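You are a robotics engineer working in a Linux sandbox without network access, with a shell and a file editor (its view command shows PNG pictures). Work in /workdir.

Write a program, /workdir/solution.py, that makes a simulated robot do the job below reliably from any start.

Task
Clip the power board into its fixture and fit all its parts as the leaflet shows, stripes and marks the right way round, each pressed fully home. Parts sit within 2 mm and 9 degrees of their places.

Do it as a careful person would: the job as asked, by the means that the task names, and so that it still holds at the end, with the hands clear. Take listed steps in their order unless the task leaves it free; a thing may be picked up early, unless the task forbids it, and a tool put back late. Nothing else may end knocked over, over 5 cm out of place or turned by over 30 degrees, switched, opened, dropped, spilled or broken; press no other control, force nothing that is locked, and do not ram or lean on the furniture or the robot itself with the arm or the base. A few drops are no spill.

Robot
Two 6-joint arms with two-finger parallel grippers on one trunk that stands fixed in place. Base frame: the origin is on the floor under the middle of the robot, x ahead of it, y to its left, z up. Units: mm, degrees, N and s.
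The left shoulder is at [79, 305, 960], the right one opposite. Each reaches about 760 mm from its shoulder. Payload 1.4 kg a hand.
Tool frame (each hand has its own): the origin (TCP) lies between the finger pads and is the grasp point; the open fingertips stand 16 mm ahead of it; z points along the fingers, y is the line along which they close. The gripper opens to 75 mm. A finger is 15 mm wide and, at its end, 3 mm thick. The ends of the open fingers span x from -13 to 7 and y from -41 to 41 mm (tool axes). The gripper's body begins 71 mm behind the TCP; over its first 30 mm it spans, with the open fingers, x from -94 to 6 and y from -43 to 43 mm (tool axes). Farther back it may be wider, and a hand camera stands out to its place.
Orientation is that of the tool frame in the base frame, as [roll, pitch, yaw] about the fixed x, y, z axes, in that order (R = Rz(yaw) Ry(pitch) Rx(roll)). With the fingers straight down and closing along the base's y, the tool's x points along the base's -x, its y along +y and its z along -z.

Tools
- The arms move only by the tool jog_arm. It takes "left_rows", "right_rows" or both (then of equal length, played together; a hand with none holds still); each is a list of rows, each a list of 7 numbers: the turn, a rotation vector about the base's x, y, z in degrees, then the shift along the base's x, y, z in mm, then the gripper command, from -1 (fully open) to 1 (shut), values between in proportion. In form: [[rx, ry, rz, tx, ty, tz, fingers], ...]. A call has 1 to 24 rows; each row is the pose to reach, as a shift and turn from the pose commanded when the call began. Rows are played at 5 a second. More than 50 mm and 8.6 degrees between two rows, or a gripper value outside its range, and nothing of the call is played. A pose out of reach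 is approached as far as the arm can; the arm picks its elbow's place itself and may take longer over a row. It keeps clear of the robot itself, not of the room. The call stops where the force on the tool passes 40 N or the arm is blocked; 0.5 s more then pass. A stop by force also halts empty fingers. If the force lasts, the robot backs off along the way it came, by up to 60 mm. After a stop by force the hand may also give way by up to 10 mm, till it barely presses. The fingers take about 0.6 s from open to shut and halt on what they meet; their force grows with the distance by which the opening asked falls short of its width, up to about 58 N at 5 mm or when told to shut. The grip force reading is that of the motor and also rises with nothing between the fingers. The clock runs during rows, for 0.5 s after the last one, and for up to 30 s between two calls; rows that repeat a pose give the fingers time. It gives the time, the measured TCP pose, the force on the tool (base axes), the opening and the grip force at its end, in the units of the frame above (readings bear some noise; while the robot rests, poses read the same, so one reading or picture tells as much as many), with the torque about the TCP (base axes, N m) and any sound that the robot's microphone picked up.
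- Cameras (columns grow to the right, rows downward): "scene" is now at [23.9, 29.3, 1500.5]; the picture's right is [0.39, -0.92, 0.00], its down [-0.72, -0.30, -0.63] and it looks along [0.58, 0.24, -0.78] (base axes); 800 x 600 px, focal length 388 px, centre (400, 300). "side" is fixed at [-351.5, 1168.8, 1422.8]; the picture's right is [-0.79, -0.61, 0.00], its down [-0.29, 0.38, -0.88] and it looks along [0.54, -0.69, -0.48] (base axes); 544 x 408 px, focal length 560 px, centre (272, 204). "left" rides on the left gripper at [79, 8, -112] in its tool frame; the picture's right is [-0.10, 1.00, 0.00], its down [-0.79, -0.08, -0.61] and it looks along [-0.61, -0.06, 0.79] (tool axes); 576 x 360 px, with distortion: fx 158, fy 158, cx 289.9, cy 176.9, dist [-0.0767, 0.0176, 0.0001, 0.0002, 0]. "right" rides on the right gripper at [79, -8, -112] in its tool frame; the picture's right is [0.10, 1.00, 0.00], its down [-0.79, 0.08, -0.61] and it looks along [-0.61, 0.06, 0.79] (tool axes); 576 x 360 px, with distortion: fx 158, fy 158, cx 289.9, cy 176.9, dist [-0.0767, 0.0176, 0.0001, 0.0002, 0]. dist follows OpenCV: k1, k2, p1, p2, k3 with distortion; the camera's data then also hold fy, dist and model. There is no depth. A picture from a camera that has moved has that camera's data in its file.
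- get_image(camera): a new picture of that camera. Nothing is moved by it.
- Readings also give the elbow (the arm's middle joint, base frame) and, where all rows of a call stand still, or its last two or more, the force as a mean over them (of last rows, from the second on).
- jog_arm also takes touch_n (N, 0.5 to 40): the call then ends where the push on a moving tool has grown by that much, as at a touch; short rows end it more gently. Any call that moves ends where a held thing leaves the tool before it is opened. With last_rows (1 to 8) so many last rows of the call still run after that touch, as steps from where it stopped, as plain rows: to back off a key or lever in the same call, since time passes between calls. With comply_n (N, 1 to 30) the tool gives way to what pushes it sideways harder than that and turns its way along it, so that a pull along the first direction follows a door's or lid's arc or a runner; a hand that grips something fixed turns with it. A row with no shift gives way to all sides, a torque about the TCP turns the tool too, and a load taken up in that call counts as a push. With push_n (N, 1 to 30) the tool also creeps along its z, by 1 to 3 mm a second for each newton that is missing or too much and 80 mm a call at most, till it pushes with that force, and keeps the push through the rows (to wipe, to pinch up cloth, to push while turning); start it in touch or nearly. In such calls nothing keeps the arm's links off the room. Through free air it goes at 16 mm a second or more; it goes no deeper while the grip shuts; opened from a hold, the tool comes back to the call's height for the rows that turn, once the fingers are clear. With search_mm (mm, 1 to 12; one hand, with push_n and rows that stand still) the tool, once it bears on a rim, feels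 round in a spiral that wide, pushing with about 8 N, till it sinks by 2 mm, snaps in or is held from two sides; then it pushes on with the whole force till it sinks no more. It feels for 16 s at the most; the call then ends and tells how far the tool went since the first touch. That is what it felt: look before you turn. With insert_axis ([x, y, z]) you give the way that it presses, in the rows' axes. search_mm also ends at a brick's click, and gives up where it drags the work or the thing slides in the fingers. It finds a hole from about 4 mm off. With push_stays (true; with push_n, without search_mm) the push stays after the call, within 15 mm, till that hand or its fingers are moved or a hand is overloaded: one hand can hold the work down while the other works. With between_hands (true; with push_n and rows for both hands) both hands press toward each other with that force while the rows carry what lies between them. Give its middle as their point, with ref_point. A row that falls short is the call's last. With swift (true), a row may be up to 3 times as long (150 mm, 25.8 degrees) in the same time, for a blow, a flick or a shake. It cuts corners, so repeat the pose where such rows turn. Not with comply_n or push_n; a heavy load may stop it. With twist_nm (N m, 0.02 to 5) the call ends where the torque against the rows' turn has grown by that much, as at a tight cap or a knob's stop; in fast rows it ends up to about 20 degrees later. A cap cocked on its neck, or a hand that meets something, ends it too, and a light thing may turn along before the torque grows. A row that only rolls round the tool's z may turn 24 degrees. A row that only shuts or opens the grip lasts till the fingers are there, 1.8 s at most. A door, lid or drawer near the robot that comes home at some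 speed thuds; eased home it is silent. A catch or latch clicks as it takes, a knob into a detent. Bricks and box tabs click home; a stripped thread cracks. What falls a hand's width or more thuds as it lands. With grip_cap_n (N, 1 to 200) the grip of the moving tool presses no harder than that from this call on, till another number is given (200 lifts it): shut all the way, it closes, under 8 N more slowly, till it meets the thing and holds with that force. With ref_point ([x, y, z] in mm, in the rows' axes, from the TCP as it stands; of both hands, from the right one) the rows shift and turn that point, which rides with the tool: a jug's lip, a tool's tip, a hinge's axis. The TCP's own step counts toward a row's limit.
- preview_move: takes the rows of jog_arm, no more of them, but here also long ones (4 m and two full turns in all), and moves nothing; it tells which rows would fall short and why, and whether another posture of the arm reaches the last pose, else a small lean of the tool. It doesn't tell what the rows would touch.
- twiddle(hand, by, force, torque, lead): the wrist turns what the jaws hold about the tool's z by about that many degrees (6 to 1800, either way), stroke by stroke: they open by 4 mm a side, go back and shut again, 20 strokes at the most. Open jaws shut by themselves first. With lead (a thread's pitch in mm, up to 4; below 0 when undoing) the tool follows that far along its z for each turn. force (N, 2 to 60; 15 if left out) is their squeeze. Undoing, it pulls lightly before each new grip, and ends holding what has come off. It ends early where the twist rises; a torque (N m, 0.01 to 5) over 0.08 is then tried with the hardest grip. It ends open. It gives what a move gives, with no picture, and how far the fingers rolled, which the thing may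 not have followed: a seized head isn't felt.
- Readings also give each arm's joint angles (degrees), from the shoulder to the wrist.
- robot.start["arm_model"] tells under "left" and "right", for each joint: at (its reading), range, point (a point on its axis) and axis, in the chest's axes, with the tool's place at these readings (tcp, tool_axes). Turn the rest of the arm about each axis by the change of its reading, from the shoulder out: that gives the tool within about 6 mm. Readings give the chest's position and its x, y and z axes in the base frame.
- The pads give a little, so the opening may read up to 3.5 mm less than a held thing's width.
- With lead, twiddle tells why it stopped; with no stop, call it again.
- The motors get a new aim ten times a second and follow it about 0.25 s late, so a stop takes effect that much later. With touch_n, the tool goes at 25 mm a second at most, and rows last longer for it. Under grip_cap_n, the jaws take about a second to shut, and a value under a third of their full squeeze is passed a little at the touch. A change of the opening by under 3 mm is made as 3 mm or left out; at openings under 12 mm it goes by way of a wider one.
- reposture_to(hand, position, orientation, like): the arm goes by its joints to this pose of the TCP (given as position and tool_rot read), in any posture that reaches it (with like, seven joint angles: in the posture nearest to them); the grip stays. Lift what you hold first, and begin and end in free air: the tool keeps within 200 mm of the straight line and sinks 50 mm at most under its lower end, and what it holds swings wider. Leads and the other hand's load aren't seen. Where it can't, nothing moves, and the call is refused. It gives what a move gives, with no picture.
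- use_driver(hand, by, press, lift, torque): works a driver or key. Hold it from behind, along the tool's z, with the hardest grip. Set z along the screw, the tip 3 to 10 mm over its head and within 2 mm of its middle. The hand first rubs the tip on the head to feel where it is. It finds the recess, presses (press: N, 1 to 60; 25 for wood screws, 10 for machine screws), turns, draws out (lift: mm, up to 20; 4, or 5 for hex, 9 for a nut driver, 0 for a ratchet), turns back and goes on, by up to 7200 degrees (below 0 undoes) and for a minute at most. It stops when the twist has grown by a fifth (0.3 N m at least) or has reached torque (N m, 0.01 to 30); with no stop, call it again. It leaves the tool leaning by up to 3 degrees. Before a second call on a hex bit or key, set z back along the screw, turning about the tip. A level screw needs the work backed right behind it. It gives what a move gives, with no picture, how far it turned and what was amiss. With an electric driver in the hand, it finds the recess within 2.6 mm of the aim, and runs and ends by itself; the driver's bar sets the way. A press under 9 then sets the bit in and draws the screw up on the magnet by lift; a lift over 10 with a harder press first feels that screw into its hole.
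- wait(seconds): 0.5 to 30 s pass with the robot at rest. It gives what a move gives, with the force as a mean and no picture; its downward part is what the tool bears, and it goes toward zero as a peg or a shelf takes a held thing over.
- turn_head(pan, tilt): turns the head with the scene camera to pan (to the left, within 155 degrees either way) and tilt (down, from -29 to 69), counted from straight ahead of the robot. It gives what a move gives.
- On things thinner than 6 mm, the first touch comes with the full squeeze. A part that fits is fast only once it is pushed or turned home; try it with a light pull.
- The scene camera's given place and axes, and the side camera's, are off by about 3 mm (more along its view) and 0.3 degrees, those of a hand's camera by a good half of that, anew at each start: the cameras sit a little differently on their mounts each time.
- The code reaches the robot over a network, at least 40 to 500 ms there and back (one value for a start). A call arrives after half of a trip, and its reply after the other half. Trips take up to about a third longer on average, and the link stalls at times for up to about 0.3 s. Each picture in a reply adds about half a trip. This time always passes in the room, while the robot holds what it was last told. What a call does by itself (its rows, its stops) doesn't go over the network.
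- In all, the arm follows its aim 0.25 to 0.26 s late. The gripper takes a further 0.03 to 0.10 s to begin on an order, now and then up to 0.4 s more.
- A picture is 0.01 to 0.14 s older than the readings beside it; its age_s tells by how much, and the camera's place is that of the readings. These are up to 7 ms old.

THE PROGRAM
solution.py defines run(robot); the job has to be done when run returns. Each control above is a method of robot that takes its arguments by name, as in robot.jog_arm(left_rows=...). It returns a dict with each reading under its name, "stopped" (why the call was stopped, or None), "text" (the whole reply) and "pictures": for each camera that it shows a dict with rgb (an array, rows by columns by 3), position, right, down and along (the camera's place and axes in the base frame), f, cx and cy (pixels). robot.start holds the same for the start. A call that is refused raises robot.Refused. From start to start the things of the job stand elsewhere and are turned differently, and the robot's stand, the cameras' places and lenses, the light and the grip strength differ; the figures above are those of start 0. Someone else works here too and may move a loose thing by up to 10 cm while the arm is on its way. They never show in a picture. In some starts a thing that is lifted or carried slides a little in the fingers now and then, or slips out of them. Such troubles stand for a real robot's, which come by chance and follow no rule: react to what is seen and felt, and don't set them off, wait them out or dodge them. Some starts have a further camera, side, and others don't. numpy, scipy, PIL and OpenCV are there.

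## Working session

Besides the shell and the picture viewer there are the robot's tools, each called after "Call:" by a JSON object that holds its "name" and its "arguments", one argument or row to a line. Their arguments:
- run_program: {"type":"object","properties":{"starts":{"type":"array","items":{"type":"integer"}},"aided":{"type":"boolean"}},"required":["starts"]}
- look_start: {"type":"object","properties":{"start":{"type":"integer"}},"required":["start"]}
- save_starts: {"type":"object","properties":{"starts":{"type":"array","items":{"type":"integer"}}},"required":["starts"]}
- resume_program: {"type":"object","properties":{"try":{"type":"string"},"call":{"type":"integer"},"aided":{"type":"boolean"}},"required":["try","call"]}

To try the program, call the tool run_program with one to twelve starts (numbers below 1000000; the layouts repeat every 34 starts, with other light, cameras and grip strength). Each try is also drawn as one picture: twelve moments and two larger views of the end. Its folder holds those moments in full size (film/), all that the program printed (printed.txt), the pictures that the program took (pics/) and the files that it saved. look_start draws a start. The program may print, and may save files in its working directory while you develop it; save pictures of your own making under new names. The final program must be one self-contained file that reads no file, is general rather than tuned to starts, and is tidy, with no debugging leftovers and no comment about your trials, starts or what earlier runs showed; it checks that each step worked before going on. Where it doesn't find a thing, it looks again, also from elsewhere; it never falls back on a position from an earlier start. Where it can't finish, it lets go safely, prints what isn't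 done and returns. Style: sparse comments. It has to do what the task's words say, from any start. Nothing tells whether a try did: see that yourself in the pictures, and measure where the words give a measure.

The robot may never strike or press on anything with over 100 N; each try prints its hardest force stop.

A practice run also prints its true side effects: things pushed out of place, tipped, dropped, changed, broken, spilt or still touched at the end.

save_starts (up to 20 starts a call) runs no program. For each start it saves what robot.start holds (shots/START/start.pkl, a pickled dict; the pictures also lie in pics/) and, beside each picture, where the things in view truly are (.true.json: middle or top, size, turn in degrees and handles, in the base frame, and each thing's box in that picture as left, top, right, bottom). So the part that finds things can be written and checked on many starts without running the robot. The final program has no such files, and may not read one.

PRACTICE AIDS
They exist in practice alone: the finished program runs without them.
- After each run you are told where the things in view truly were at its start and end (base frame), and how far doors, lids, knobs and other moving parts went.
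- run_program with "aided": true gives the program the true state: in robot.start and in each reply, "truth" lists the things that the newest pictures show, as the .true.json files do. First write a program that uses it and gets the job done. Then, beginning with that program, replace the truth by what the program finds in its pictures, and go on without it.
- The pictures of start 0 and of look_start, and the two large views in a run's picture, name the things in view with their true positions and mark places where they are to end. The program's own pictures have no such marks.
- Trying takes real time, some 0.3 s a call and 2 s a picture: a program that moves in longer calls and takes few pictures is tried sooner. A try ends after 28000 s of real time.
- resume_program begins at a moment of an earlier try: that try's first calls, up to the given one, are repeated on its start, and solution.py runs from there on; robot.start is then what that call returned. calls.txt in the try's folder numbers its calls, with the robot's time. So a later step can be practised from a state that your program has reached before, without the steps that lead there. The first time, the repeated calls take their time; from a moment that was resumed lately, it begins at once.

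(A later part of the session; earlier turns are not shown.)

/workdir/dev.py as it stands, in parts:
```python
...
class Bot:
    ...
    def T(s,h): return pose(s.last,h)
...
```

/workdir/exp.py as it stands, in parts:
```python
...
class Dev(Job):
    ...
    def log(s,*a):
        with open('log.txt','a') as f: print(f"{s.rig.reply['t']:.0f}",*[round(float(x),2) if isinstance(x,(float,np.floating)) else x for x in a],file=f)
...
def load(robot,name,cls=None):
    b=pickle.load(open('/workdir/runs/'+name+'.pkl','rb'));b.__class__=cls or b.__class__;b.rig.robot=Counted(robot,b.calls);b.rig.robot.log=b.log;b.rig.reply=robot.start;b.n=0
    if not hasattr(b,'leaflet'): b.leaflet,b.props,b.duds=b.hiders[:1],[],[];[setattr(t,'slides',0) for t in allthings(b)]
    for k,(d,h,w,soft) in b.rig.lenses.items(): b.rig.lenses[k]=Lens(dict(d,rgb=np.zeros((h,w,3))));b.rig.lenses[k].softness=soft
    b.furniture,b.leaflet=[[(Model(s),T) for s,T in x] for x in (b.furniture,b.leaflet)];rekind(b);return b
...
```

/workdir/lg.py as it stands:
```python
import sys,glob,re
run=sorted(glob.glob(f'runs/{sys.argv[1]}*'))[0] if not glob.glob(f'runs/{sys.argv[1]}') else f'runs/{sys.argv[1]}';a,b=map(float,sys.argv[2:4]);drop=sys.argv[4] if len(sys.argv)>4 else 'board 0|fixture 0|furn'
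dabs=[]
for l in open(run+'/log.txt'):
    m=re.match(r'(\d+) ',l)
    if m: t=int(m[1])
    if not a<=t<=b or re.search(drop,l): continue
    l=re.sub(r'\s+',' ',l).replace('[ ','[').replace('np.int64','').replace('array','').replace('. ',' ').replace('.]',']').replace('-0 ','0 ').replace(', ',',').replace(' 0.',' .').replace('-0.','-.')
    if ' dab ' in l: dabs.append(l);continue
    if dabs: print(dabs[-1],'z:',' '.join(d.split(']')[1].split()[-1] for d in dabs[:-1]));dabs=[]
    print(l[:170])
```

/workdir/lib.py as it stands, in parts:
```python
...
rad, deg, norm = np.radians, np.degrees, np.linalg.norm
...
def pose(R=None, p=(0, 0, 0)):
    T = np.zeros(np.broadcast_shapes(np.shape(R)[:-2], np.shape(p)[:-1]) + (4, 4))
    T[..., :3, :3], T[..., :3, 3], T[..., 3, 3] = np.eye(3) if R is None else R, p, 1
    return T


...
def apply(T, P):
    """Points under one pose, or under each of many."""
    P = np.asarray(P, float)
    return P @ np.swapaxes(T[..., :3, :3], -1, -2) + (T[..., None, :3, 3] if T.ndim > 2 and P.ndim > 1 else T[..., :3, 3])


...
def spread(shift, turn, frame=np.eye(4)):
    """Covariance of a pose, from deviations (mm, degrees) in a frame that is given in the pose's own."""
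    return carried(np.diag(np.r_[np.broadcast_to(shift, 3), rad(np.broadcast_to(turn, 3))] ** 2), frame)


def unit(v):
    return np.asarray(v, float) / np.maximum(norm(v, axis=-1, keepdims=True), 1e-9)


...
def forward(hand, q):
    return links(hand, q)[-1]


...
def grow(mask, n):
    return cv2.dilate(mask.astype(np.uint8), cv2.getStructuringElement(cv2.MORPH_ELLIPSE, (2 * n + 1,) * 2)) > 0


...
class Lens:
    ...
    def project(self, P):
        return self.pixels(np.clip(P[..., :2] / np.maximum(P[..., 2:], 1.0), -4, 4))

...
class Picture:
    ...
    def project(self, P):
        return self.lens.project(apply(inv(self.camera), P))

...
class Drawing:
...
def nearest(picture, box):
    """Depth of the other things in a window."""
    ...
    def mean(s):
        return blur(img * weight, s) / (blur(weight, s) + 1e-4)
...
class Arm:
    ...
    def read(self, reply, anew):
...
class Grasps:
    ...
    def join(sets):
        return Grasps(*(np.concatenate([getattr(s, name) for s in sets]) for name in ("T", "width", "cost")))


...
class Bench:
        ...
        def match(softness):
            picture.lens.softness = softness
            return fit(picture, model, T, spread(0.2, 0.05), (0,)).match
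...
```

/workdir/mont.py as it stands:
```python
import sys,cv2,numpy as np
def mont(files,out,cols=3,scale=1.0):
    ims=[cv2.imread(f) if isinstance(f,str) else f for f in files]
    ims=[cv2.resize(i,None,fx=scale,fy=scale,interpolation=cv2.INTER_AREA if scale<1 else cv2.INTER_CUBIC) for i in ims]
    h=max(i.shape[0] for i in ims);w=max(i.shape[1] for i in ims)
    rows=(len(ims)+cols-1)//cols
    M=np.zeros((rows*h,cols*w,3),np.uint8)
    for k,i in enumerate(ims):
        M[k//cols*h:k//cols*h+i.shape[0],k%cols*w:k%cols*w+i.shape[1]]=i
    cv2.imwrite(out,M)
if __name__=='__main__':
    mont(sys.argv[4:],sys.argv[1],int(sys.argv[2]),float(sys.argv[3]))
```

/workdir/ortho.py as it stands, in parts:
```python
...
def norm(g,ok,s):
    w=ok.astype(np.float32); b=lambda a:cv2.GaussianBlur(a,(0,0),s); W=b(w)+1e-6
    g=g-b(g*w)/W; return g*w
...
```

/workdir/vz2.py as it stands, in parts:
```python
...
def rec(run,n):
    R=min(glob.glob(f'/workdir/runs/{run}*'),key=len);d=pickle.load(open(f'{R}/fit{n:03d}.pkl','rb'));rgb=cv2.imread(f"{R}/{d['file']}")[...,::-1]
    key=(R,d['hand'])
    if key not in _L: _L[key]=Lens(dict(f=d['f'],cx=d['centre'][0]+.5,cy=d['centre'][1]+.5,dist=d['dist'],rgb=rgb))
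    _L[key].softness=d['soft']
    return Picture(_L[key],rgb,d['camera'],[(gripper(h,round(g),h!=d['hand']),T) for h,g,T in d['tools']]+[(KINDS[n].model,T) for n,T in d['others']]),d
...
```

```bash
cd /workdir && python lg.py 049_start143 1394 1520 'board 0|fixture 0|furn|weigh' | cut -c1-140; echo; python lg.py 049_start142 1786 2200 'board 0|fixture 0|furn|weigh' | cut -c1-150; ls runs/049_start143/pics | wc -l;  ls runs/049_start143/pics | sed -n '100,104p'
```

```text
1394 see 299 l four-way .91 341 .98 |T 0 0 0 y0 t0 
1394 sits True 7 [-.3 .4 .3 2.1 -1.1 .2] 235 
1394 see 300 l small cap .73 147 .92 |T 1 0 0 y1 t0 
1394 sits True 3 [0.1 .2 -.9 .9 0 -.4] 505 
1394 see 301 l header .94 206 .97 |T 1 1 -1 y1 t0 
1394 sits True 0 [-.2 -.2 0 -.8 -.1 .1] 211 
1394 see 302 l relay .83 362 .91 |T 0 0 1 y0 t0 
1394 sits True 6 [-1.4 .8 -1.4 2.1 4.3 -.5] 238 
1394 see 303 l small cap .76 61 .94 |T 0 0 0 y4 t0 
1394 sits True 4 [-.2 0 -1.2 -.5 1.1 0 ] 197 
1394 == 16 fit the three-way terminal call 672 cpu 291 MB 231 
1400 see 304 l three-way .81 245 .9 [0 0 0 -1 0 1] |T -1 2 0 y0 t0 
1400 plan three-way terminal 2.44 left ((30),([0 ,10 ,-5.7,36.8,36.8,-84.4])) 
1411 see 305 l three-way .96 86 .48 [0 0 0 0 0 0] |T -1 2 0 y0 t0 
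1414 see 306 l three-way .97 90 .47 [0 0 0 0 1 0] |T -1 2 0 y1 t0 
1419 seize left True 29.0 30 [-1 0 0 0 -.1 -.1] 
1431 see 309 r three-way .82 124 .93 [0 1 -1 1 0 0] |T 1 0 0 y0 t0 
1431 see 310 l three-way .98 68 .67 [0 0 0 -1 0 0] |T 1 -1 0 y1 t0 
1431 see 311 l three-way .97 65 .66 [0 0 0 -1 0 0] |T 1 -1 0 y1 t0 
1431 gauged [0 9.9 -4.3 36.7 37 -84.7] moved [0 .3 -1 -.2 -.2 .2] 
1431 plan three-way terminal inf 1.78 None 
1446 see 312 l three-way .96 56 .48 |T 2 1 -1 y0 t0 
1446 see 313 l three-way .94 35 .47 |T 2 1 -1 y0 t0 
1446 shift .58 
1446 see 315 r three-way .87 64 .89 [-1 0 2 0 0 0] |T 1 -1 -2 y0 t0 
1448 see 317 r three-way .89 73 .91 [0 0 0 0 0 0] |T 2 -1 -2 y0 t0 
1453 see 319 r three-way .92 95 .88 [0 0 0 0 0 0] |T 2 -1 -3 y0 t0 
1459 seize right True 12.9 14 [0 .7 0 0 0 -.2] 
1470 !! ['heard: thud','stopped in row 4 (right hand): the held thing left the tool; the commanded pose is now the measured one'] 
1471 TROUBLE the right hand lost its hold @meet.travel.follow [-73 11 86 72 0 1] [8 35 111 47 -55 85] 
1471 !! ['heard: thud,thud'] 
1489 belongs 
1489 ident 321 [537.8 91.4] 
1504 ident 322 [537.8 91.4] 

1786 see 375 r three-way .91 78 .23 |T 1 1 1 y-1 t0 
1786 sits True 8 [-.2 -.1 -.4 -.7 .7 0 ] 179 
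1786 see 376 r fuse .91 288 .92 |T 1 1 -1 y0 t-24 
1786 sits True 1 [0.8 -.4 1 0 1 .6] 40 
1786 see 377 r relay .87 252 .8 |T 1 1 1 y-1 t0 
1786 sits True 5 [0.3 -.1 -1.6 .6 -1.9 .9] 305 
1786 see 378 r choke .45 -49 .55 |T 0 -1 0 y-180 t0 
1786 sits True 2 [1.8 .2 .2 1.6 -9.2 -.7] 40 
1786 == 17 fit the transformer call 895 cpu 294 MB 276 
1791 see 379 r transform .77 803 .93 [1 -1 1 0 0 0] |T 2 -1 -1 y0 t1 
1791 plan transformer 5.51 right ((33),([-12.9,0 ,36.5,0 ,133.9,0 ])) 
1800 see 380 r transform .86 628 .88 [1 1 0 -1 0 0] |T 2 0 -1 y-1 t0 
1804 see 381 r transform .87 541 .87 [0 0 0 0 0 0] |T 2 1 -1 y-1 t0 
1808 seize right True 31.5 33 [0 -.7 0 -.1 0 -.1] 
1809 see 382 r transform .85 420 .88 [0 0 1 0 1 0] |T 1 0 -1 y-1 t0 
1824 see 383 r transform .64 170 .88 [-1 1 0 0 0 1] |T 0 -1 -1 y0 t0 
1837 see 384 l transform .9 1406 .97 [0 1 0 0 0 0] |T 0 0 -1 y0 t1 
1837 plan transformer .37 right ((42),([0 ,-4.1,28.8,-101.8,101.8,40.7])) 
1851 see 385 r transform .76 440 .76 [1 1 0 0 0 0] |T 1 1 -1 y0 t0 
1853 see 386 r transform .75 390 .81 [0 0 0 0 0 1] |T 1 1 -1 y1 t0 
1857 seize right True 41.6 42 [-.3 0 0 0 0 .1] 
1871 see 389 l transform .8 635 .97 [0 -3 1 1 -1 -1] |T 1 0 1 y1 t-1 
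1871 see 390 r transform .8 477 .9 [0 0 0 -1 0 0] |T 1 0 1 y1 t0 
1871 see 391 r transform .8 485 .91 [0 0 0 -1 0 0] |T 1 0 1 y1 t0 
1871 gauged [0.2 -1.7 26.8 -102.2 101.8 41.7] moved [0.2 -1.7 .9 .1 -.8 -.5] 
1871 plan transformer .1 inf None 
1885 see 393 r transform .78 334 .86 |T 1 0 1 y0 t-1 
1885 see 394 r transform .77 342 .87 |T 1 0 1 y0 t-1 
1885 shift .76 
1923 dab 6 [1.5 -1.6 0 ] [0.7 -1.8 .2 5.3] 6.89  z: 6.5 6.9 6 6.8 10.6
1925 press 8 [0 .5 7.5] [20.6 33.9 5.4] 
1927 press 17 [0.8 .2 14.7] [19.4 33.8 6.4] 
1929 press 0 [-.2 .4 -.4] [20.8 33.5 4 ] 
1929 see 402 r transform .81 280 .88 |T -1 0 4 y0 t-3 
1929 see 403 r transform .19 -326 .74 |T -1 0 4 y0 t-3 
1929 shift 3.25 
1932 TROUBLE the transformer doesn't go in @go_on_to.fill.fit_part 
1941 see 406 l transform .77 363 .94 [0 1 -4 3 0 0] |T 1 0 1 y1 t0 
1941 see 407 r transform .76 567 .82 [0 -1 0 -2 0 -1] |T 1 0 1 y179 t-1 
1941 see 408 r transform .76 566 .82 [0 -1 0 -2 0 -1] |T 1 0 1 y179 t-1 
1950 see 411 l transform .74 531 .94 [0 0 0 0 -1 1] |T 1 -1 0 y179 t1 
1950 see 412 r transform .74 449 .84 [0 0 0 0 0 0] |T 0 -1 0 y179 t1 
1950 see 413 r transform .76 494 .85 [0 0 0 0 0 0] |T 0 -1 0 y179 t1 
1950 gauged [0.2 .7 31 104.4 105.7 -37.3] moved [-.4 1.7 -4 2.2 -7.7 179.8] 
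1950 plan transformer inf 2.55 None 
1966 see 415 r transform .75 653 .85 |T 1 -1 0 y178 t1 
1966 see 416 r transform .75 643 .85 |T 1 -1 0 y178 t1 
1966 shift .26 
1966 see 418 l transform .87 240 .94 [0 1 0 0 0 0] |T 0 -2 1 y178 t1 
1968 see 420 l transform .89 203 .88 [0 0 0 0 0 0] |T 0 -2 1 y178 t1 
1970 see 422 l transform .85 270 .89 [0 0 0 0 0 0] |T 0 -2 1 y178 t1 
1980 seize left True 33.8 33 [-.5 .2 -.5 .2 -.3 .1] 
2004 see 425 r transform .74 257 .85 [2 -1 1 -1 -1 0] |T 0 1 -2 y180 t0 
2004 see 426 l transform .64 105 .9 [-1 0 -1 0 0 -1] |T 1 1 -1 y-180 t0 
2004 see 427 l transform .43 64 .88 [-1 0 -1 0 0 -1] |T 1 1 -1 y-180 t0 
2004 gauged [8.4 0 15.9 .8 -51.2 .6] moved [0.6 0 .2 -.5 -1 -.8] 
2004 plan transformer inf 1.39 None 
2020 see 429 l transform .82 386 .95 |T 1 1 -1 y-179 t1 
2020 see 430 l transform .71 254 .93 |T 1 1 -1 y-179 t1 
2020 shift 1.51 
2020 see 432 r transform .82 269 .9 [1 0 0 0 0 0] |T 0 0 -1 y-179 t1 
2024 see 434 r transform .83 265 .91 [-1 0 0 0 1 1] |T 0 0 -1 y-180 t0 
2028 see 436 r transform .88 296 .91 [0 0 0 0 0 1] |T 0 1 -1 y180 t1 
2035 seize right True 41.6 42 [-.1 .1 0 0 .3 -.1] 
2054 see 439 l transform .74 441 .96 [0 -1 0 0 0 0] |T 0 0 0 y-179 t0 
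2054 see 440 r transform .88 380 .87 [0 0 0 0 0 0] |T 0 1 0 y-179 t0 
2054 see 441 r transform .87 377 .87 [0 0 0 0 0 0] |T 0 1 0 y-179 t0 
2054 gauged [0.2 -3.4 26.7 -101 99.9 43 ] moved [0 -.2 .2 .2 -.2 -.7] 
2054 plan transformer .1 inf None 
2061 see 443 r transform .9 500 .82 |T 1 -1 0 y-180 t0 
2061 see 444 r transform .9 503 .82 |T 1 -1 0 y-180 t0 
2061 shift .34 
2076 dab 2 [2.1 -1.4 .2] [1.2 -1.8 -.2 3 ] 7.2  z: 7.6
2076 see 447 r transform .86 272 .8 |T 3 -1 0 y180 t0 
2076 see 448 r transform .87 283 .8 |T 3 -1 0 y180 t0 
2076 shift .41 
2081 see 450 r transform .89 500 .85 |T 1 1 -5 y179 t0 
2081 sits False 9 [-.1 .8 4.4 -.4 -.6 -.1] 40 
2081 see 451 r small cap .64 58 .78 |T 0 1 0 y-4 t0 
2081 sits True 4 [-.2 1.6 -.3 4.1 -.3 -.5] 254 
2081 see 452 r fuse .9 197 .8 |T 0 1 -1 y0 t-24 
2081 sits True 1 [1.5 -1.2 1.2 0 .7 1.4] 40 
2081 see 453 r header .87 424 .79 |T 0 1 0 y0 t0 
2081 sits True 0 [0.3 .7 -.6 .1 -.4 -.2] 252 
2081 see 454 r small cap .62 88 .9 |T 0 0 0 y1 t0 
2081 sits True 3 [0.2 -1.4 -.4 -3.8 -1.6 .2] 552 
2081 see 455 r choke .57 113 .83 |T 0 0 0 y179 t0 
2081 sits True 2 [1 -.6 -.9 -.7 -.3 -.7] 40 
2086 see 457 r transform .85 1305 .88 |T 1 1 -5 y179 t0 
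2086 sits False 9 [-.8 0 3.2 -.5 -.6 .6] 40 
2088 see 459 r transform .84 1291 .88 |T 1 1 -5 y179 t0 
2088 sits False 9 [-.8 .1 3.5 -.5 -.6 .7] 40 
2094 see 461 l transform .86 831 .89 |T 1 1 -5 y179 t0 
2094 sits False 9 [3.1 -1 4.2 -.1 -.3 .9] 40 
2097 see 463 l transform .86 820 .89 |T 1 1 -5 y179 t0 
2097 sits False 9 [3 -.4 4 .1 -.4 .4] 40 
2097 TROUBLE the transformer doesn't sit right @fill.fit_part.insert 
2106 see 464 r transform .9 1606 .95 [0 0 1 0 1 1] |T 2 1 -4 y0 t0 
2110 see 465 r transform .9 862 .89 [-2 1 2 0 0 1] |T 1 -1 -2 y1 t0 
2110 plan transformer 2.8 right ((42),([0 ,6.7,27 ,95.7,95.7,-47.4])) 
2121 see 466 r transform .89 573 .94 [0 -1 0 0 0 -1] |T 1 -1 -2 y0 t0 
2124 see 467 r transform .89 457 .95 [0 0 0 0 0 0] |T 2 -1 -2 y-1 t0 
2128 seize right True 41.6 42 [-.1 0 0 0 -.1 -.1] 
2130 see 468 r transform .87 685 .95 [0 1 0 4 0 0] |T 1 0 -2 y-1 t2 
2141 see 469 r transform .81 695 .91 [-2 -5 0 2 0 0] |T 1 2 -1 y-1 t2 
2156 see 470 l transform .82 1450 .96 [0 3 0 -2 0 0] |T 0 -1 0 y-1 t0 
2156 plan transformer .49 left ((42),([0 ,-4.4,25.1,-98.9,98.9,44 ])) 
2159 see 471 l transform .79 494 .9 [-1 0 0 0 0 0] |T 1 -2 0 y-1 t0 
2161 see 472 l transform .78 402 .87 [0 0 0 0 0 0] |T 1 -2 0 y-1 t0 
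2166 seize left True 41.6 42 [0.3 0 0 0 0 -.1] 
2168 !! ['heard: thud','stopped in row 5 (left hand): the held thing left the tool; the commanded pose is now the measured one'] 
2170 TROUBLE the left hand lost its hold @meet.travel.follow [9 10 131 32 -35 -60] [-74 11 86 72 0 1] 
2189 belongs 
2189 ident 474 [567.9 46 ] 
2200 ident 475 [567.9 46 ] 
1188
1032_right.png
1034_right.json
1034_right.png
1036_right.json
1036_right.png
```

```bash
cd /workdir && cat > t102.py <<'EOF'
from exp import *
import glob,re
for f in sorted(glob.glob('runs/04[0-9]*/log.txt')):
    L=open(f).read().split('\n')
    for i,l in enumerate(L):
        if m:=re.search(r'(\d+) TROUBLE the (\w+) hand lost its hold @(\S+) \[(.*?)\] \[(.*?)\]',l):
            q=rad([float(x) for x in m[4 if m[2]=='left' else 5].split()])
            n=[re.search(r'see (\d+)',x) for x in L[:i] if ' see ' in x][-1][1]
            d=pickle.load(open(os.path.dirname(f)+f'/fit{int(n):03d}.pkl','rb'))
            sz=[x for x in L[:i] if 'seize' in x][-1].split()
            print(f[5:17],m[1],m[2],m[3],forward(m[2],q)[:3,3].round(),'before',[T[:3,3].round() for h,g,T in d['tools'] if h==m[2]],d['name'],'seized at',sz[0],sz[4],[x.split('row')[1][:3] for x in L[i-2:i] if 'row' in x])
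EOF
python t102.py; grep -n "PLINTH =" -A2 src/*.py; grep -n "def berth" -A8 src/*.py | cut -d- -f3-; python lg.py 049_start142 1932 1951 'board 0'|grep -v see
```

```text
048_start136 1664 left meet.travel.follow [ 421. -103.  841.] before [array([430.,  54., 780.])] relay seized at 1658 12.1 [' 11']
049_start137 1648 left meet.travel.follow [325. -38. 826.] before [array([318., -13., 777.])] transformer seized at 1645 41.6 [' 1 ']
049_start141 3834 left meet.travel.follow [336. -25. 844.] before [array([376., 134., 882.])] large capacitor seized at 3822 23.6 [' 12']
049_start142 2170 left meet.travel.follow [320. 194. 834.] before [array([305., 216., 780.])] transformer seized at 2166 41.6 [' 5 ']
049_start143 1471 right meet.travel.follow [359. -95. 877.] before [array([ 372., -130.,  885.])] three-way terminal seized at 1459 12.9 [' 4 ']
049_start147 1979 left meet.travel.follow [ 292. -101.  896.] before [array([304.,  92., 780.])] relay seized at 1975 12.0 [' 7 ']
src/b_models.py:439:PLINTH = Model([Solid("black", (-75, 160), 414, (878, 895)), post("black", 0, 0, 110, (0, 880)), post("black", -46, 0, 45, (890, 1450))]
src/b_models.py-440-               + [post("black", 60, y, 55, (890, 1000)) for y in (-300, 300)])
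src/a_geometry.py:158:def berth(hand, q):
    """Room between a hand and the space round the trunk that the robot keeps it out of."""
    balls = np.array([(x, y, -78, 35) for x in (-81, -6) for y in (-30, 30)] + [(-44, 0, -150, 36), (40, 0, -122, 30), (88, 0, -124, 22)])
    beyond = np.abs(apply(forward(hand, q), balls[:, :3]) - (0, 0, 842)) - (166, 445, 38)
    return (norm(np.maximum(beyond, 0), axis=-1) - balls[:, 3]).min(-1)


def slack(hand, q):
    """Degrees, roughly, to the nearest joint limit or the trunk."""
1932 TROUBLE the transformer doesn't go in @go_on_to.fill.fit_part 
1941 weigh 4 [(0,0,393),(3,-5,394),(1,-5,242),(2,-5,238)] 
1941 weigh 2 [(1,-3,567),(0,0,475)] 
1950 gauged [0.2 .7 31 104.4 105.7 -37.3] moved [-.4 1.7 -4 2.2 -7.7 179.8] 
1950 plan transformer inf 2.55 None 
```

View /workdir/runs/049_start143/film.png

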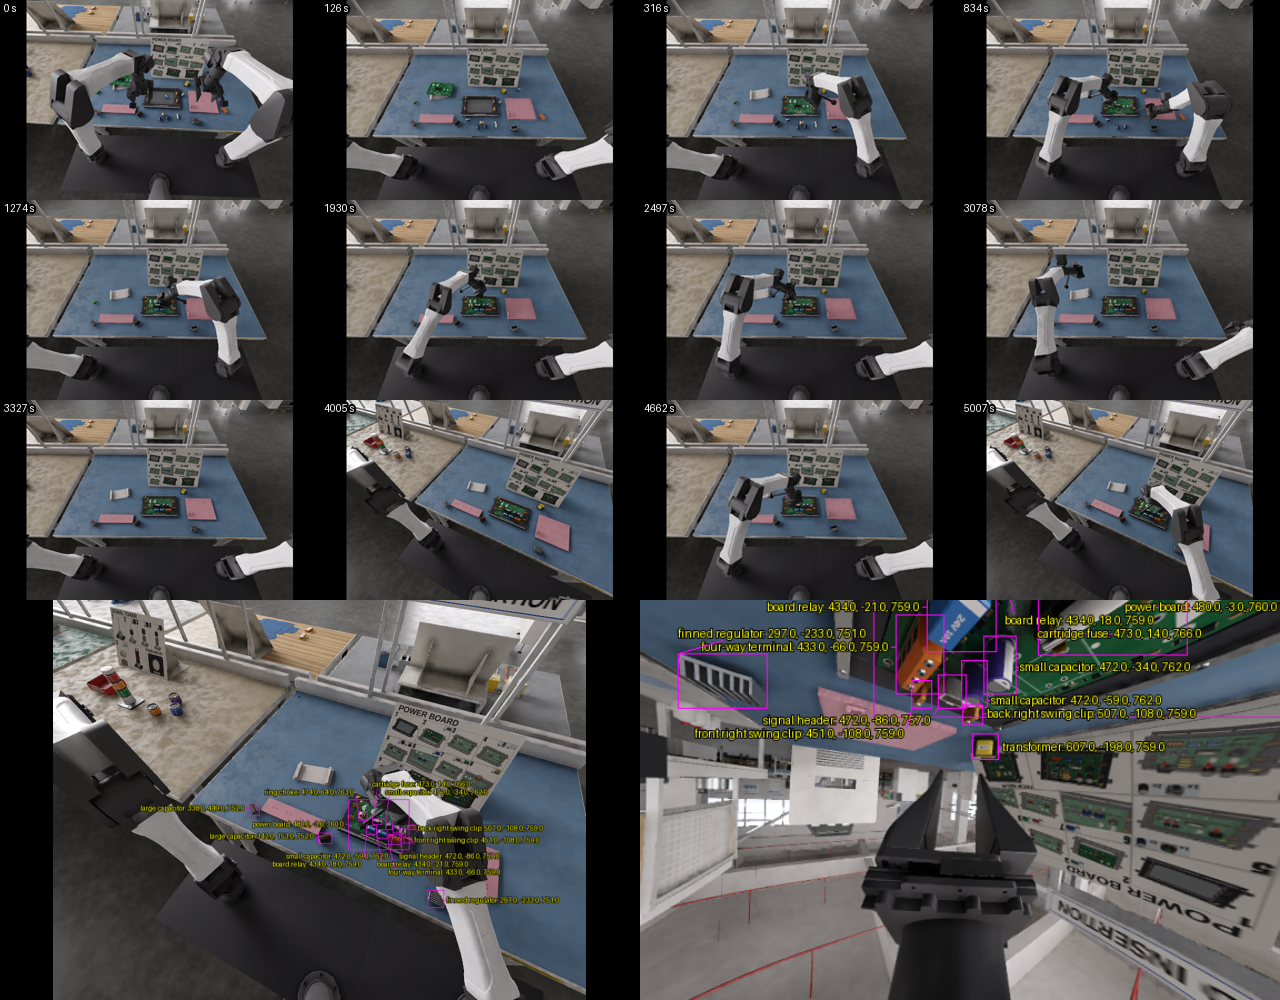

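```bash
cd /workdir && cat > dabs.py <<'EOF'
import sys,glob,re
for run in sorted(glob.glob(f'runs/{sys.argv[1]}*')):
    print('#',run[5:]);last='';d=[];g=''
    def flush(end):
        global d
        n=len([x for x in d if x[0]=='('])
        if d and (len(sys.argv)<3 or re.search(sys.argv[2],head+' '+end)):
            t=re.sub(r'(P\d+ )+(P\d+)',r'\2',' '.join(d))
            print(head,'n',n,end,t if len(d)>(int(sys.argv[3]) if len(sys.argv)>3 else 99) else '')
        d=[]
    for l in open(run+'/log.txt'):
        l=re.sub(r'\s+',' ',l).replace('[ ','[').replace(' ]',']').replace('-0 ','0 ')
        if m:=re.search(r'dab (\d+) \[(.*?)\] \[(.*?)\]',l):
            if not d: head=l.split()[0]+' '+last
            v=[float(x) for x in m[3].split()];v=v[:2]+v[3:] if len(v)==4 and abs(v[2])<.45 else v;d.append('('+' '.join(f'{x*10:.0f}' for x in v).replace('-0','0')+')')
        elif m:=re.search(r' press (\d+)',l):
            if d and int(m[1]): d.append('P'+m[1])
        elif (m:=re.search(r' shift (\S+)',l)) and d: d.append('s%.1f'%float(m[1]))
        elif 'snap' in l and d: d.append('snap')
        elif 'pop' in l and d: d.append('pop')
        elif 'TROUBLE' in l: flush('FAIL' if 'go in' in l else 'STUCK')
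        elif 'sits' in l or '==' in l: flush('ok')
        elif (m:=re.search(r'see \d+ (. \D+) .*(\|T.*)',l)) and not d and 'board' not in l: last=m[1]+m[2]
EOF
python dabs.py 049 large 0 | sed 's/ large cap//' | cut -c1-330
```

```text
# 049_start137
2204 r|T -1 -2 0 y-2 t0  n 13 ok (50 -18 44) (-5 5 44) (6 -18 43) (-24 -22 45) (-5 -13 43) (-1 -4 37) (-9 -3 41) (-9 -5 43) (-10 -1 42) (0 -4 36) (20 -3 -7 39) (-22 2 39) (6 -2 9) snap P17
2425 r|T 1 -1 0 y10 t-1  n 16 FAIL (43 -29 45) (6 18 47) (-5 -2 43) (7 16 47) (6 19 46) (2 -3 43) (0 6 44) (-5 19 45) (-5 -10 42) (5 0 45) (-1 -11 42) (-6 1 41) (-6 -13 42) (14 2 45) (16 23 42) (-22 -27 39)
2560 r|T 2 0 1 y-3 t0  n 5 ok (40 1 47) (15 -1 46) (-1 19 41) (4 -7 45) (4 18 31) snap P17
# 049_start138
3726 r|T 0 1 0 y6 t-1  n 16 FAIL (27 -19 38) (-19 2 44) (-1 -11 44) (4 17 47) (8 6 45) (1 3 44) (-24 13 44) (-8 9 40) (-38 1 42) (2 9 41) (-17 2 55) (7 -22 41) (-10 -6 46) (6 -14 38) (6 -9 40) (2 8 -9 43)
3866 r|T 0 3 0 y5 t0  n 16 FAIL (17 4 49) (-1 -2 42) (0 -8 43) (9 6 41) (-14 -2 39) (0 -7 40) (1 15 43) (-17 -3 40) (-10 5 43) (16 -13 42) (-27 -3 41) (-3 24 45) (-12 3 44) (5 -7 39) (-25 -1 38) (15 -4 40)
4150 r|T 1 0 1 y1 t-1  n 2 ok (25 -2 48) (7 1 15) snap P17
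4340 l|T 0 1 -1 y0 t0  n 2 STUCK (34 -3 18) (2 10 -1)
# 049_start140
1307 l|T 1 2 0 y-1 t-1  n 1 ok (-6 -3 9)
2715 r|T -1 0 0 y-3 t-1  n 2 STUCK (11 1 37) (11 1 31)
2742 r|T -1 1 0 y-3 t-2  n 5 ok (39 -6 43) (-36 -47 34) (27 35 45) (17 7 46) (2 10 28) snap P17
2900 r|T -1 2 -1 y1 t0  n 6 STUCK (24 -1 40) (-16 -6 39) (-14 -18 39) (-19 15 42) (-8 -10 40) (-4 16 23) P31 s1.0
2961 r|T 0 2 -2 y2 t-1  n 3 FAIL (29 -22 22) (-15 3 21) (20 26 19)
3094 l|T 0 0 0 y3 t0  n 2 ok (25 1 45) (6 -1 20) snap P17
# 049_start141
3624 l|T -1 1 0 y1 t-1  n 2 ok (32 -12 55) (-6 4 32) P23 snap P27
4159 r|T 0 0 -1 y-32 t0  n 3 STUCK (52 -9 30) (-51 13 44) (-1 0 23) P35 s1.7
4210 r|T -1 1 -1 y-35 t-3  n 5 FAIL (47 -14 26) (-12 19 24) (-6 8 19) (1 29 19) (-20 21 18)
4324 r|T 0 1 0 y-4 t-1  n 2 STUCK (45 -4 51) (-15 4 48)
4443 l|T 1 1 0 y-2 t-1  n 2 ok (39 -1 47) snap (8 11 -2)
# 049_start142
# 049_start143
# 049_start144
2550 l|T 0 0 0 y6 t-1  n 16 FAIL (38 5 61) (7 -4 62) (-2 9 58) (13 -22 64) (6 12 57) (19 1 60) (-14 -15 61) (-7 9 60) (-3 -22 61) (8 -16 61) (3 -8 58) (0 14 58) (-8 -19 59) (12 15 57) (5 16 55) (-6 -2 58)
2736 l|T 0 1 0 y4 t-2  n 16 FAIL (41 13 58) (21 -6 62) (6 30 56) (-5 -15 59) (-3 -8 59) (-21 -3 58) (3 -6 59) (-5 -1 60) (2 3 59) (-2 1 55) (-27 12 60) (8 -42 54) (3 -18 58) (11 42 61) (1 35 52) (-30 -10 56)
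3095 l|T 0 1 -3 y2 t-1  n 3 FAIL (63 -27 17) (-4 30 22) (1 12 17)
3193 l|T 0 3 -3 y3 t0  n 3 FAIL (47 -17 17) (2 28 23) (0 13 21)
3282 l|T 1 2 -3 y4 t-1  n 3 FAIL (23 -30 16) (0 7 17) (20 7 16)
3598 l|T 1 1 -3 y3 t0  n 3 FAIL (35 -11 21) (-3 18 16) (-18 -5 21)
3771 l|T 0 1 -2 y1 t0  n 3 ok (38 -6 34) (17 0 33) (-10 9 15) snap P17
3926 l|T -1 -3 -1 y-6 t0  n 12 ok (30 -17 42) (19 7 45) (-17 3 47) (3 10 48) (-3 -17 43) (14 -5 45) (6 -12 46) (-6 -7 16) P39 s1.6 (-5 -33 17) P35 s1.6 (-13 -19 20) P35 s1.7 (-8 -23 13) P35 s1.7 (-13 -7 16) P31 s1.8 P47
# 049_start147
2902 l|T 0 1 -2 y5 t-1  n 2 STUCK (36 -4 23) (-8 -4 4) snap
2929 l|T 0 1 -2 y5 t-1  n 5 FAIL (41 -5 25) (-6 -4 18) (-25 13 24) (-33 -8 23) (-6 -4 -2) snap
3058 l|T 0 0 -1 y0 t-1  n 4 ok (42 6 33) (-8 13 39) (6 -24 33) (12 -2 -5) snap P17
3425 l|T 0 0 -2 y-1 t-1  n 3 ok (24 12 22) (3 -3 7) snap (10 0 -40)
# 049_start148
2326 l|T 0 0 0 y18 t-1  n 6 FAIL (37 1 47) (5 2 44) (8 -27 47) (-16 -3 47) (-10 0 46) (-2 16 36) P39 s2.4
2483 l|T 1 0 0 y5 t0  n 2 STUCK (48 -13 42) (-6 17 33)
2586 l|T 0 0 0 y3 t1  n 5 ok (39 -5 49) (-7 12 48) (-12 -9 48) (23 -4 49) (5 9 36) P17 snap P23
2748 l|T -1 1 -3 y-2 t0  n 3 FAIL (29 -10 2) (12 24 3) (4 -4 -2)
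2832 l|T -1 0 -2 y0 t-2  n 2 STUCK (25 -9 14) (14 -8 -12)
2968 l|T 0 -2 0 y0 t-1  n 2 ok (37 -12 42) (19 -2 20) P17 snap P23
# 049_start149
# 049_start150
2842 r|T 0 0 0 y1 t0  n 5 ok (47 -1 41) (6 7 38) (-11 26 41) (-14 -7 38) (-4 10 29) snap P17
3034 r|T 0 2 -2 y2 t0  n 3 FAIL (39 -5 20) (-17 -9 14) (-1 -12 19)
3132 r|T -2 -1 0 y7 t-1  n 2 STUCK (26 -10 58) (-13 1 59)
3319 l|T 0 -1 -1 y2 t0  n 6 ok (29 1 43) (-6 1 43) (10 1 37) (33 -3 41) (5 -22 40) (11 1 15) snap P17
# 049_start151
270 l|T 0 -2 -1 y180 t0  n 1 ok (0 1 3)
3170 l|T 1 1 -1 y7 t-1  n 13 STUCK (40 -16 39) (-11 15 35) (20 -19 38) (0 14 34) (-21 5 38) (14 9 38) (-3 13 34) (3 -17 38) (17 -15 38) (1 13 34) (-14 -27 37) (8 -24 37) (-14 11 34)
3282 l|T 1 1 -1 y7 t-1  n 16 FAIL (40 -11 37) (-29 -11 37) (-18 7 38) (9 18 38) (8 7 36) (11 15 36) (11 4 36) (4 14 36) (-2 -15 35) (6 20 38) (-20 7 36) (-3 11 31) (1 13 32) (-14 13 31) (15 15 36) (-2 14 31)
3582 l|T 1 0 -1 y135 t-1  n 16 FAIL (41 -3 59) (-9 11 59) (9 -9 60) (-1 -3 57) (14 8 56) (-10 -8 55) (2 -8 56) (-3 -4 56) (23 -9 58) (1 -6 55) (4 -6 35) P35 s1.2 (11 -6 7 57) (-6 0 58) (11 -9 -8 56) (-2 8 57) (16 -23 7 35) P35 s1.1
```

```bash
cd /workdir && grep -n "^def capacitor" -A14 src/b_models.py | cut -d- -f2-; cat > gv.py <<'EOF'
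import sys,re,cv2,numpy as np,pickle
# gv.py RUN start:t ... -> fits of the last gauge before t
rows=[]
for a in sys.argv[2:]:
    s,t=a.split(':');d=f'runs/{sys.argv[1]}_start{s}';L=[l for l in open(d+'/log.txt') if re.match(r'\d+ ',l) and int(l.split()[0])<=int(t)]
    k=max(i for i,l in enumerate(L) if 'gauged' in l);S=[l for l in L[k-12:k] if ' see ' in l and 'board' not in l][-3:-1]
    ims=[]
    for l in S:
        print(s,re.sub(r'\s+',' ',l));im=cv2.imread(d+f'/fit{int(l.split()[2]):03d}.jpg');im=cv2.resize(im,None,fx=.85,fy=.85)
        ims.append(np.pad(im,((0,175-im.shape[0]),(0,345-im.shape[1]),(0,0))))
    rows.append(np.hstack(ims));cv2.putText(rows[-1],a,(2,170),0,.4,(0,255,255))
rows+=[0*rows[0]]*(len(rows)%2)
cv2.imwrite('v/a.png',np.vstack([np.hstack(rows[i:i+2]) for i in range(0,len(rows),2)]))
EOF
rm -f v/*; python gv.py 049 137:2425 138:3726 138:3866 144:2550 144:2736 151:3170 148:2326 141:4159 151:3582 150:3132
```

```text
113:def capacitor(paint, r, height, pitch):
    def marks(P, N, paints):
        lid = (N[:, 2] > 0.9) & (np.hypot(P[:, 0], P[:, 1]) < r - 1.2)
        mark(paints, lid, "lid")
        mark(paints, lid & (P[:, 0] < -0.45 * r), "white")
        mark(paints, (P[:, 0] < -0.87 * r) & (np.abs(N[:, 2]) < 0.5) & (P[:, 2] < height - 0.6), "white")
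    return Model([post(paint, 0, 0, r, (0.4, height))] + pins([(-pitch / 2, 0), (pitch / 2, 0)]), marks, axis=2)


def terminal(paint, ways):
    xs = 10.0 * (np.arange(ways) - (ways - 1) / 2)

    def marks(P, N, paints):
        off = np.abs(P[:, :1] - xs).min(1)
        mark(paints, (N[:, 2] > 0.9) & (np.hypot(off, P[:, 1] - 2.2) < 1.1), "black")
137 2404 see 597 l large cap 0.8 168 0.9 [ 2 -2 -1 1 -1 7] |T 2 -3 -2 y11 t1 
137 2404 see 598 r large cap 0.92 279 0.79 [ 0 1 1 0 0 -1] |T 2 -2 -1 y9 t1 
138 3714 see 738 l large cap 0.68 172 0.55 [ 2 0 1 0 -1 -2] |T -1 1 -0 y6 t-1 
138 3714 see 739 r large cap 0.83 128 0.97 [0 0 0 0 0 0] |T -1 1 -0 y6 t-1 
138 3848 see 766 l large cap 0.84 263 0.88 [ 0 0 1 0 0 -5] |T 0 2 -1 y5 t0 
138 3848 see 767 r large cap 0.82 143 0.94 [0 0 0 0 0 0] |T 1 2 -1 y5 t1 
144 2534 see 496 r large cap 0.78 256 0.9 [ 1 -4 1 -1 -1 2] |T -2 -1 -0 y2 t-1 
144 2534 see 497 l large cap 0.93 290 0.97 [0 0 0 0 0 0] |T -1 -2 0 y2 t-1 
144 2719 see 526 r large cap 0.93 431 0.82 [ 2 0 0 0 -1 2] |T -2 -1 0 y4 t-2 
144 2719 see 527 l large cap 0.86 177 0.84 [0 0 0 0 0 0] |T -2 -1 -0 y4 t-2 
151 3149 see 759 r large cap 0.9 89 0.95 [ 0 0 -1 0 1 0] |T 1 1 0 y6 t1 
151 3149 see 760 l large cap 0.92 213 0.91 [ 0 0 0 0 -1 2] |T 2 1 1 y8 t1 
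148 2308 see 575 r large cap 0.45 43 0.79 [ 0 -1 1 -1 0 2] |T -0 -0 0 y26 t-0 
148 2308 see 576 l large cap 0.56 -10 0.51 [0 0 0 0 0 0] |T 0 -0 0 y27 t-0 
141 4142 see 884 l large cap 0.8 234 0.95 [-1 0 -1 -1 0 0] |T -1 -1 1 y-33 t-0 
141 4142 see 885 r large cap 0.74 77 0.91 [0 0 0 0 0 1] |T -1 -1 0 y-32 t-0 
151 3566 see 830 r large cap 0.83 18 0.46 [ 0 1 -1 -1 0 2] |T 1 -1 -1 y134 t1 
151 3566 see 831 l large cap 0.75 138 0.76 [0 0 0 0 0 0] |T 1 -1 -1 y134 t1 
150 3112 see 712 l large cap 0.83 325 0.92 [-1 0 0 0 0 -1] |T 0 -2 0 y3 t1 
150 3112 see 713 r large cap 0.72 161 0.95 [0 0 0 0 0 0] |T 0 -2 0 y3 t1 
```

View /workdir/v/a.png

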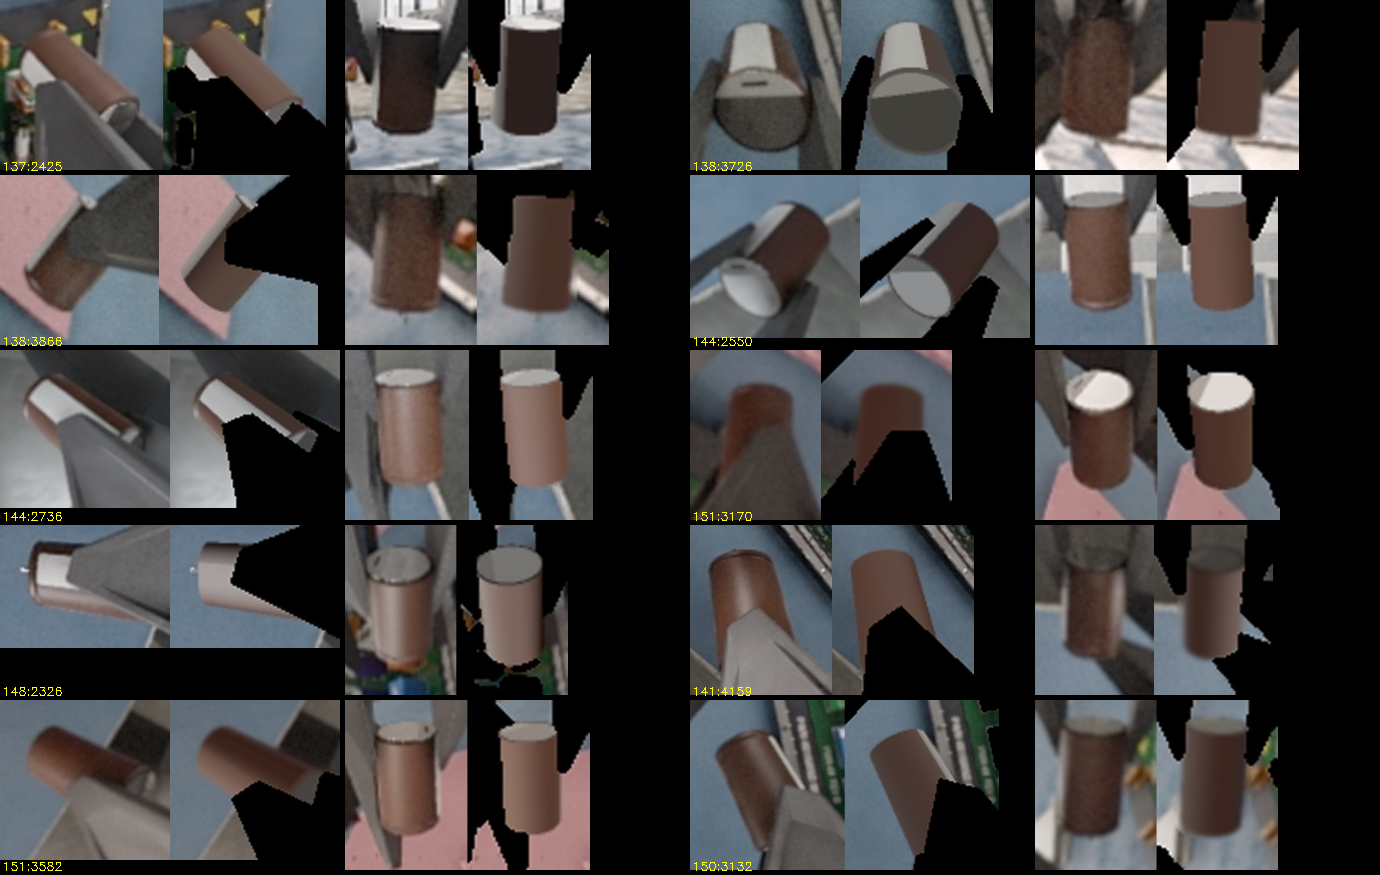

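```bash
cd /workdir && sed -n 1,16p vz2.py && cat > t103.py <<'EOF'
from vz2 import *
import glob,re
out=[]
for name,r,h in (('large capacitor',12.5,40.5),('small capacitor',8,24.8)):
    model=KINDS[name].model
    a,z=np.meshgrid(rad(np.arange(90,270,.5)),np.linspace(h+2,-2,200));side=np.dstack([r*np.cos(a),r*np.sin(a),z]);Ns=np.dstack([np.cos(a),np.sin(a),0*a])
    x,y=np.meshgrid(np.linspace(-r-1,r+1,200),np.linspace(r+1,-r-1,200));lid=np.dstack([x,y,0*x+h])
    S,W,Ld,WL=np.zeros((200,360,3)),np.zeros((200,360,1))+1e-6,np.zeros((200,200,3)),np.zeros((200,200,1))+1e-6;n=0
    for d in sorted(glob.glob('runs/049*')):
        L=open(d+'/log.txt').read().split('\n');k=0
        for l,nx in zip(L,L[1:]):
            m=re.search(r'see (\d+) . '+name[:9]+r' (\S+) .*y(\S+) t',l)
            if not m or 'sits True' not in nx or float(m[2])<.7 or k>14: continue
            rr,P=rec(d[5:],int(m[1]));T=rr['T']@pose(rz(rad(-float(m[3]))))
            eye=apply(inv(T),P.camera[:3,3])
            if norm(eye)>200: continue
            e=fit(P,model,T,spread((1,1,1),(.5,.5,.01)),(.7,0,0));T=e.T;k+=1;n+=1
            free=~grow(np.isfinite(dd:=nearest(P,(0,0,576,360)))&(dd<apply(inv(P.camera),apply(T,model.middle))[2]),2)
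            for pts,N,A,B in ((side,Ns,S,W),(lid,0*lid+UP,Ld,WL)):
                uv=P.project(apply(T,pts)).astype(np.float32);w=np.maximum((unit(eye-pts)*N).sum(2)-.35,0)**2*cv2.remap(free.astype(np.float32),uv,None,0)
                A+=w[...,None]*cv2.remap(P.rgb.astype(np.float32),uv,None,cv2.INTER_CUBIC);B+=w[...,None]
    S/=W;Ld/=WL;prof=S[50:150,:,1].mean(0);mid=(prof[160:200].mean()+prof[60:90].mean()/2+prof[270:300].mean()/2)/2;i=np.flatnonzero(prof>mid)
    print(name,n,'edges',i[0]/2-90,i[-1]/2-90,'z',[round(z[j,0],1) for j in np.flatnonzero(S[:,160:200,1].mean(1)>mid)[[0,-1]]])
    out.append(np.hstack([S,Ld]))
cv2.imwrite('v/a.png',cv2.resize((np.vstack(out)*1.3).clip(0,255).astype(np.uint8)[...,::-1],None,fx=1.6,fy=1.6))
EOF
rm -f v/*; python t103.py
```

```text
from exp import *
from mont import mont
import glob
_L={}
def rec(run,n):
    R=min(glob.glob(f'/workdir/runs/{run}*'),key=len);d=pickle.load(open(f'{R}/fit{n:03d}.pkl','rb'));rgb=cv2.imread(f"{R}/{d['file']}")[...,::-1]
    key=(R,d['hand'])
    if key not in _L: _L[key]=Lens(dict(f=d['f'],cx=d['centre'][0]+.5,cy=d['centre'][1]+.5,dist=d['dist'],rgb=rgb))
    _L[key].softness=d['soft']
    return Picture(_L[key],rgb,d['camera'],[(gripper(h,round(g),h!=d['hand']),T) for h,g,T in d['tools']]+[(KINDS[n].model,T) for n,T in d['others']]),d
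def crop(P,c,r=45,size=240,gam=.65):
    u,v=P.project(np.array(c,float));u=int(u);v=int(v)
    i=np.pad(P.rgb,((r,r),(r,r),(0,0)))[v:v+2*r,u:u+2*r]
    return cv2.resize((255*(i[::-1,::-1,::-1]/255)**gam).astype(np.uint8),(size,size),interpolation=cv2.INTER_CUBIC)
class Dummy:
    start={'t':0};Refused=ExceptionTraceback (most recent call last):
  File "/workdir/t103.py", line 14, in <module>
    rr,P=rec(d[5:],int(m[1]));T=rr['T']@pose(rz(rad(-float(m[3]))))
                                ~~^^^^^
TypeError: 'Picture' object is not subscriptable
```

```bash
cd /workdir && sed -i 's/rr,P=rec/P,rr=rec/' t103.py && python t103.py
```

```text
large capacitor 12 edges -29.5 25.5 z [np.float64(42.5), np.float64(2.7)]
small capacitor 95 edges -29.0 27.5 z [np.float64(26.8), np.float64(3.5)]
```

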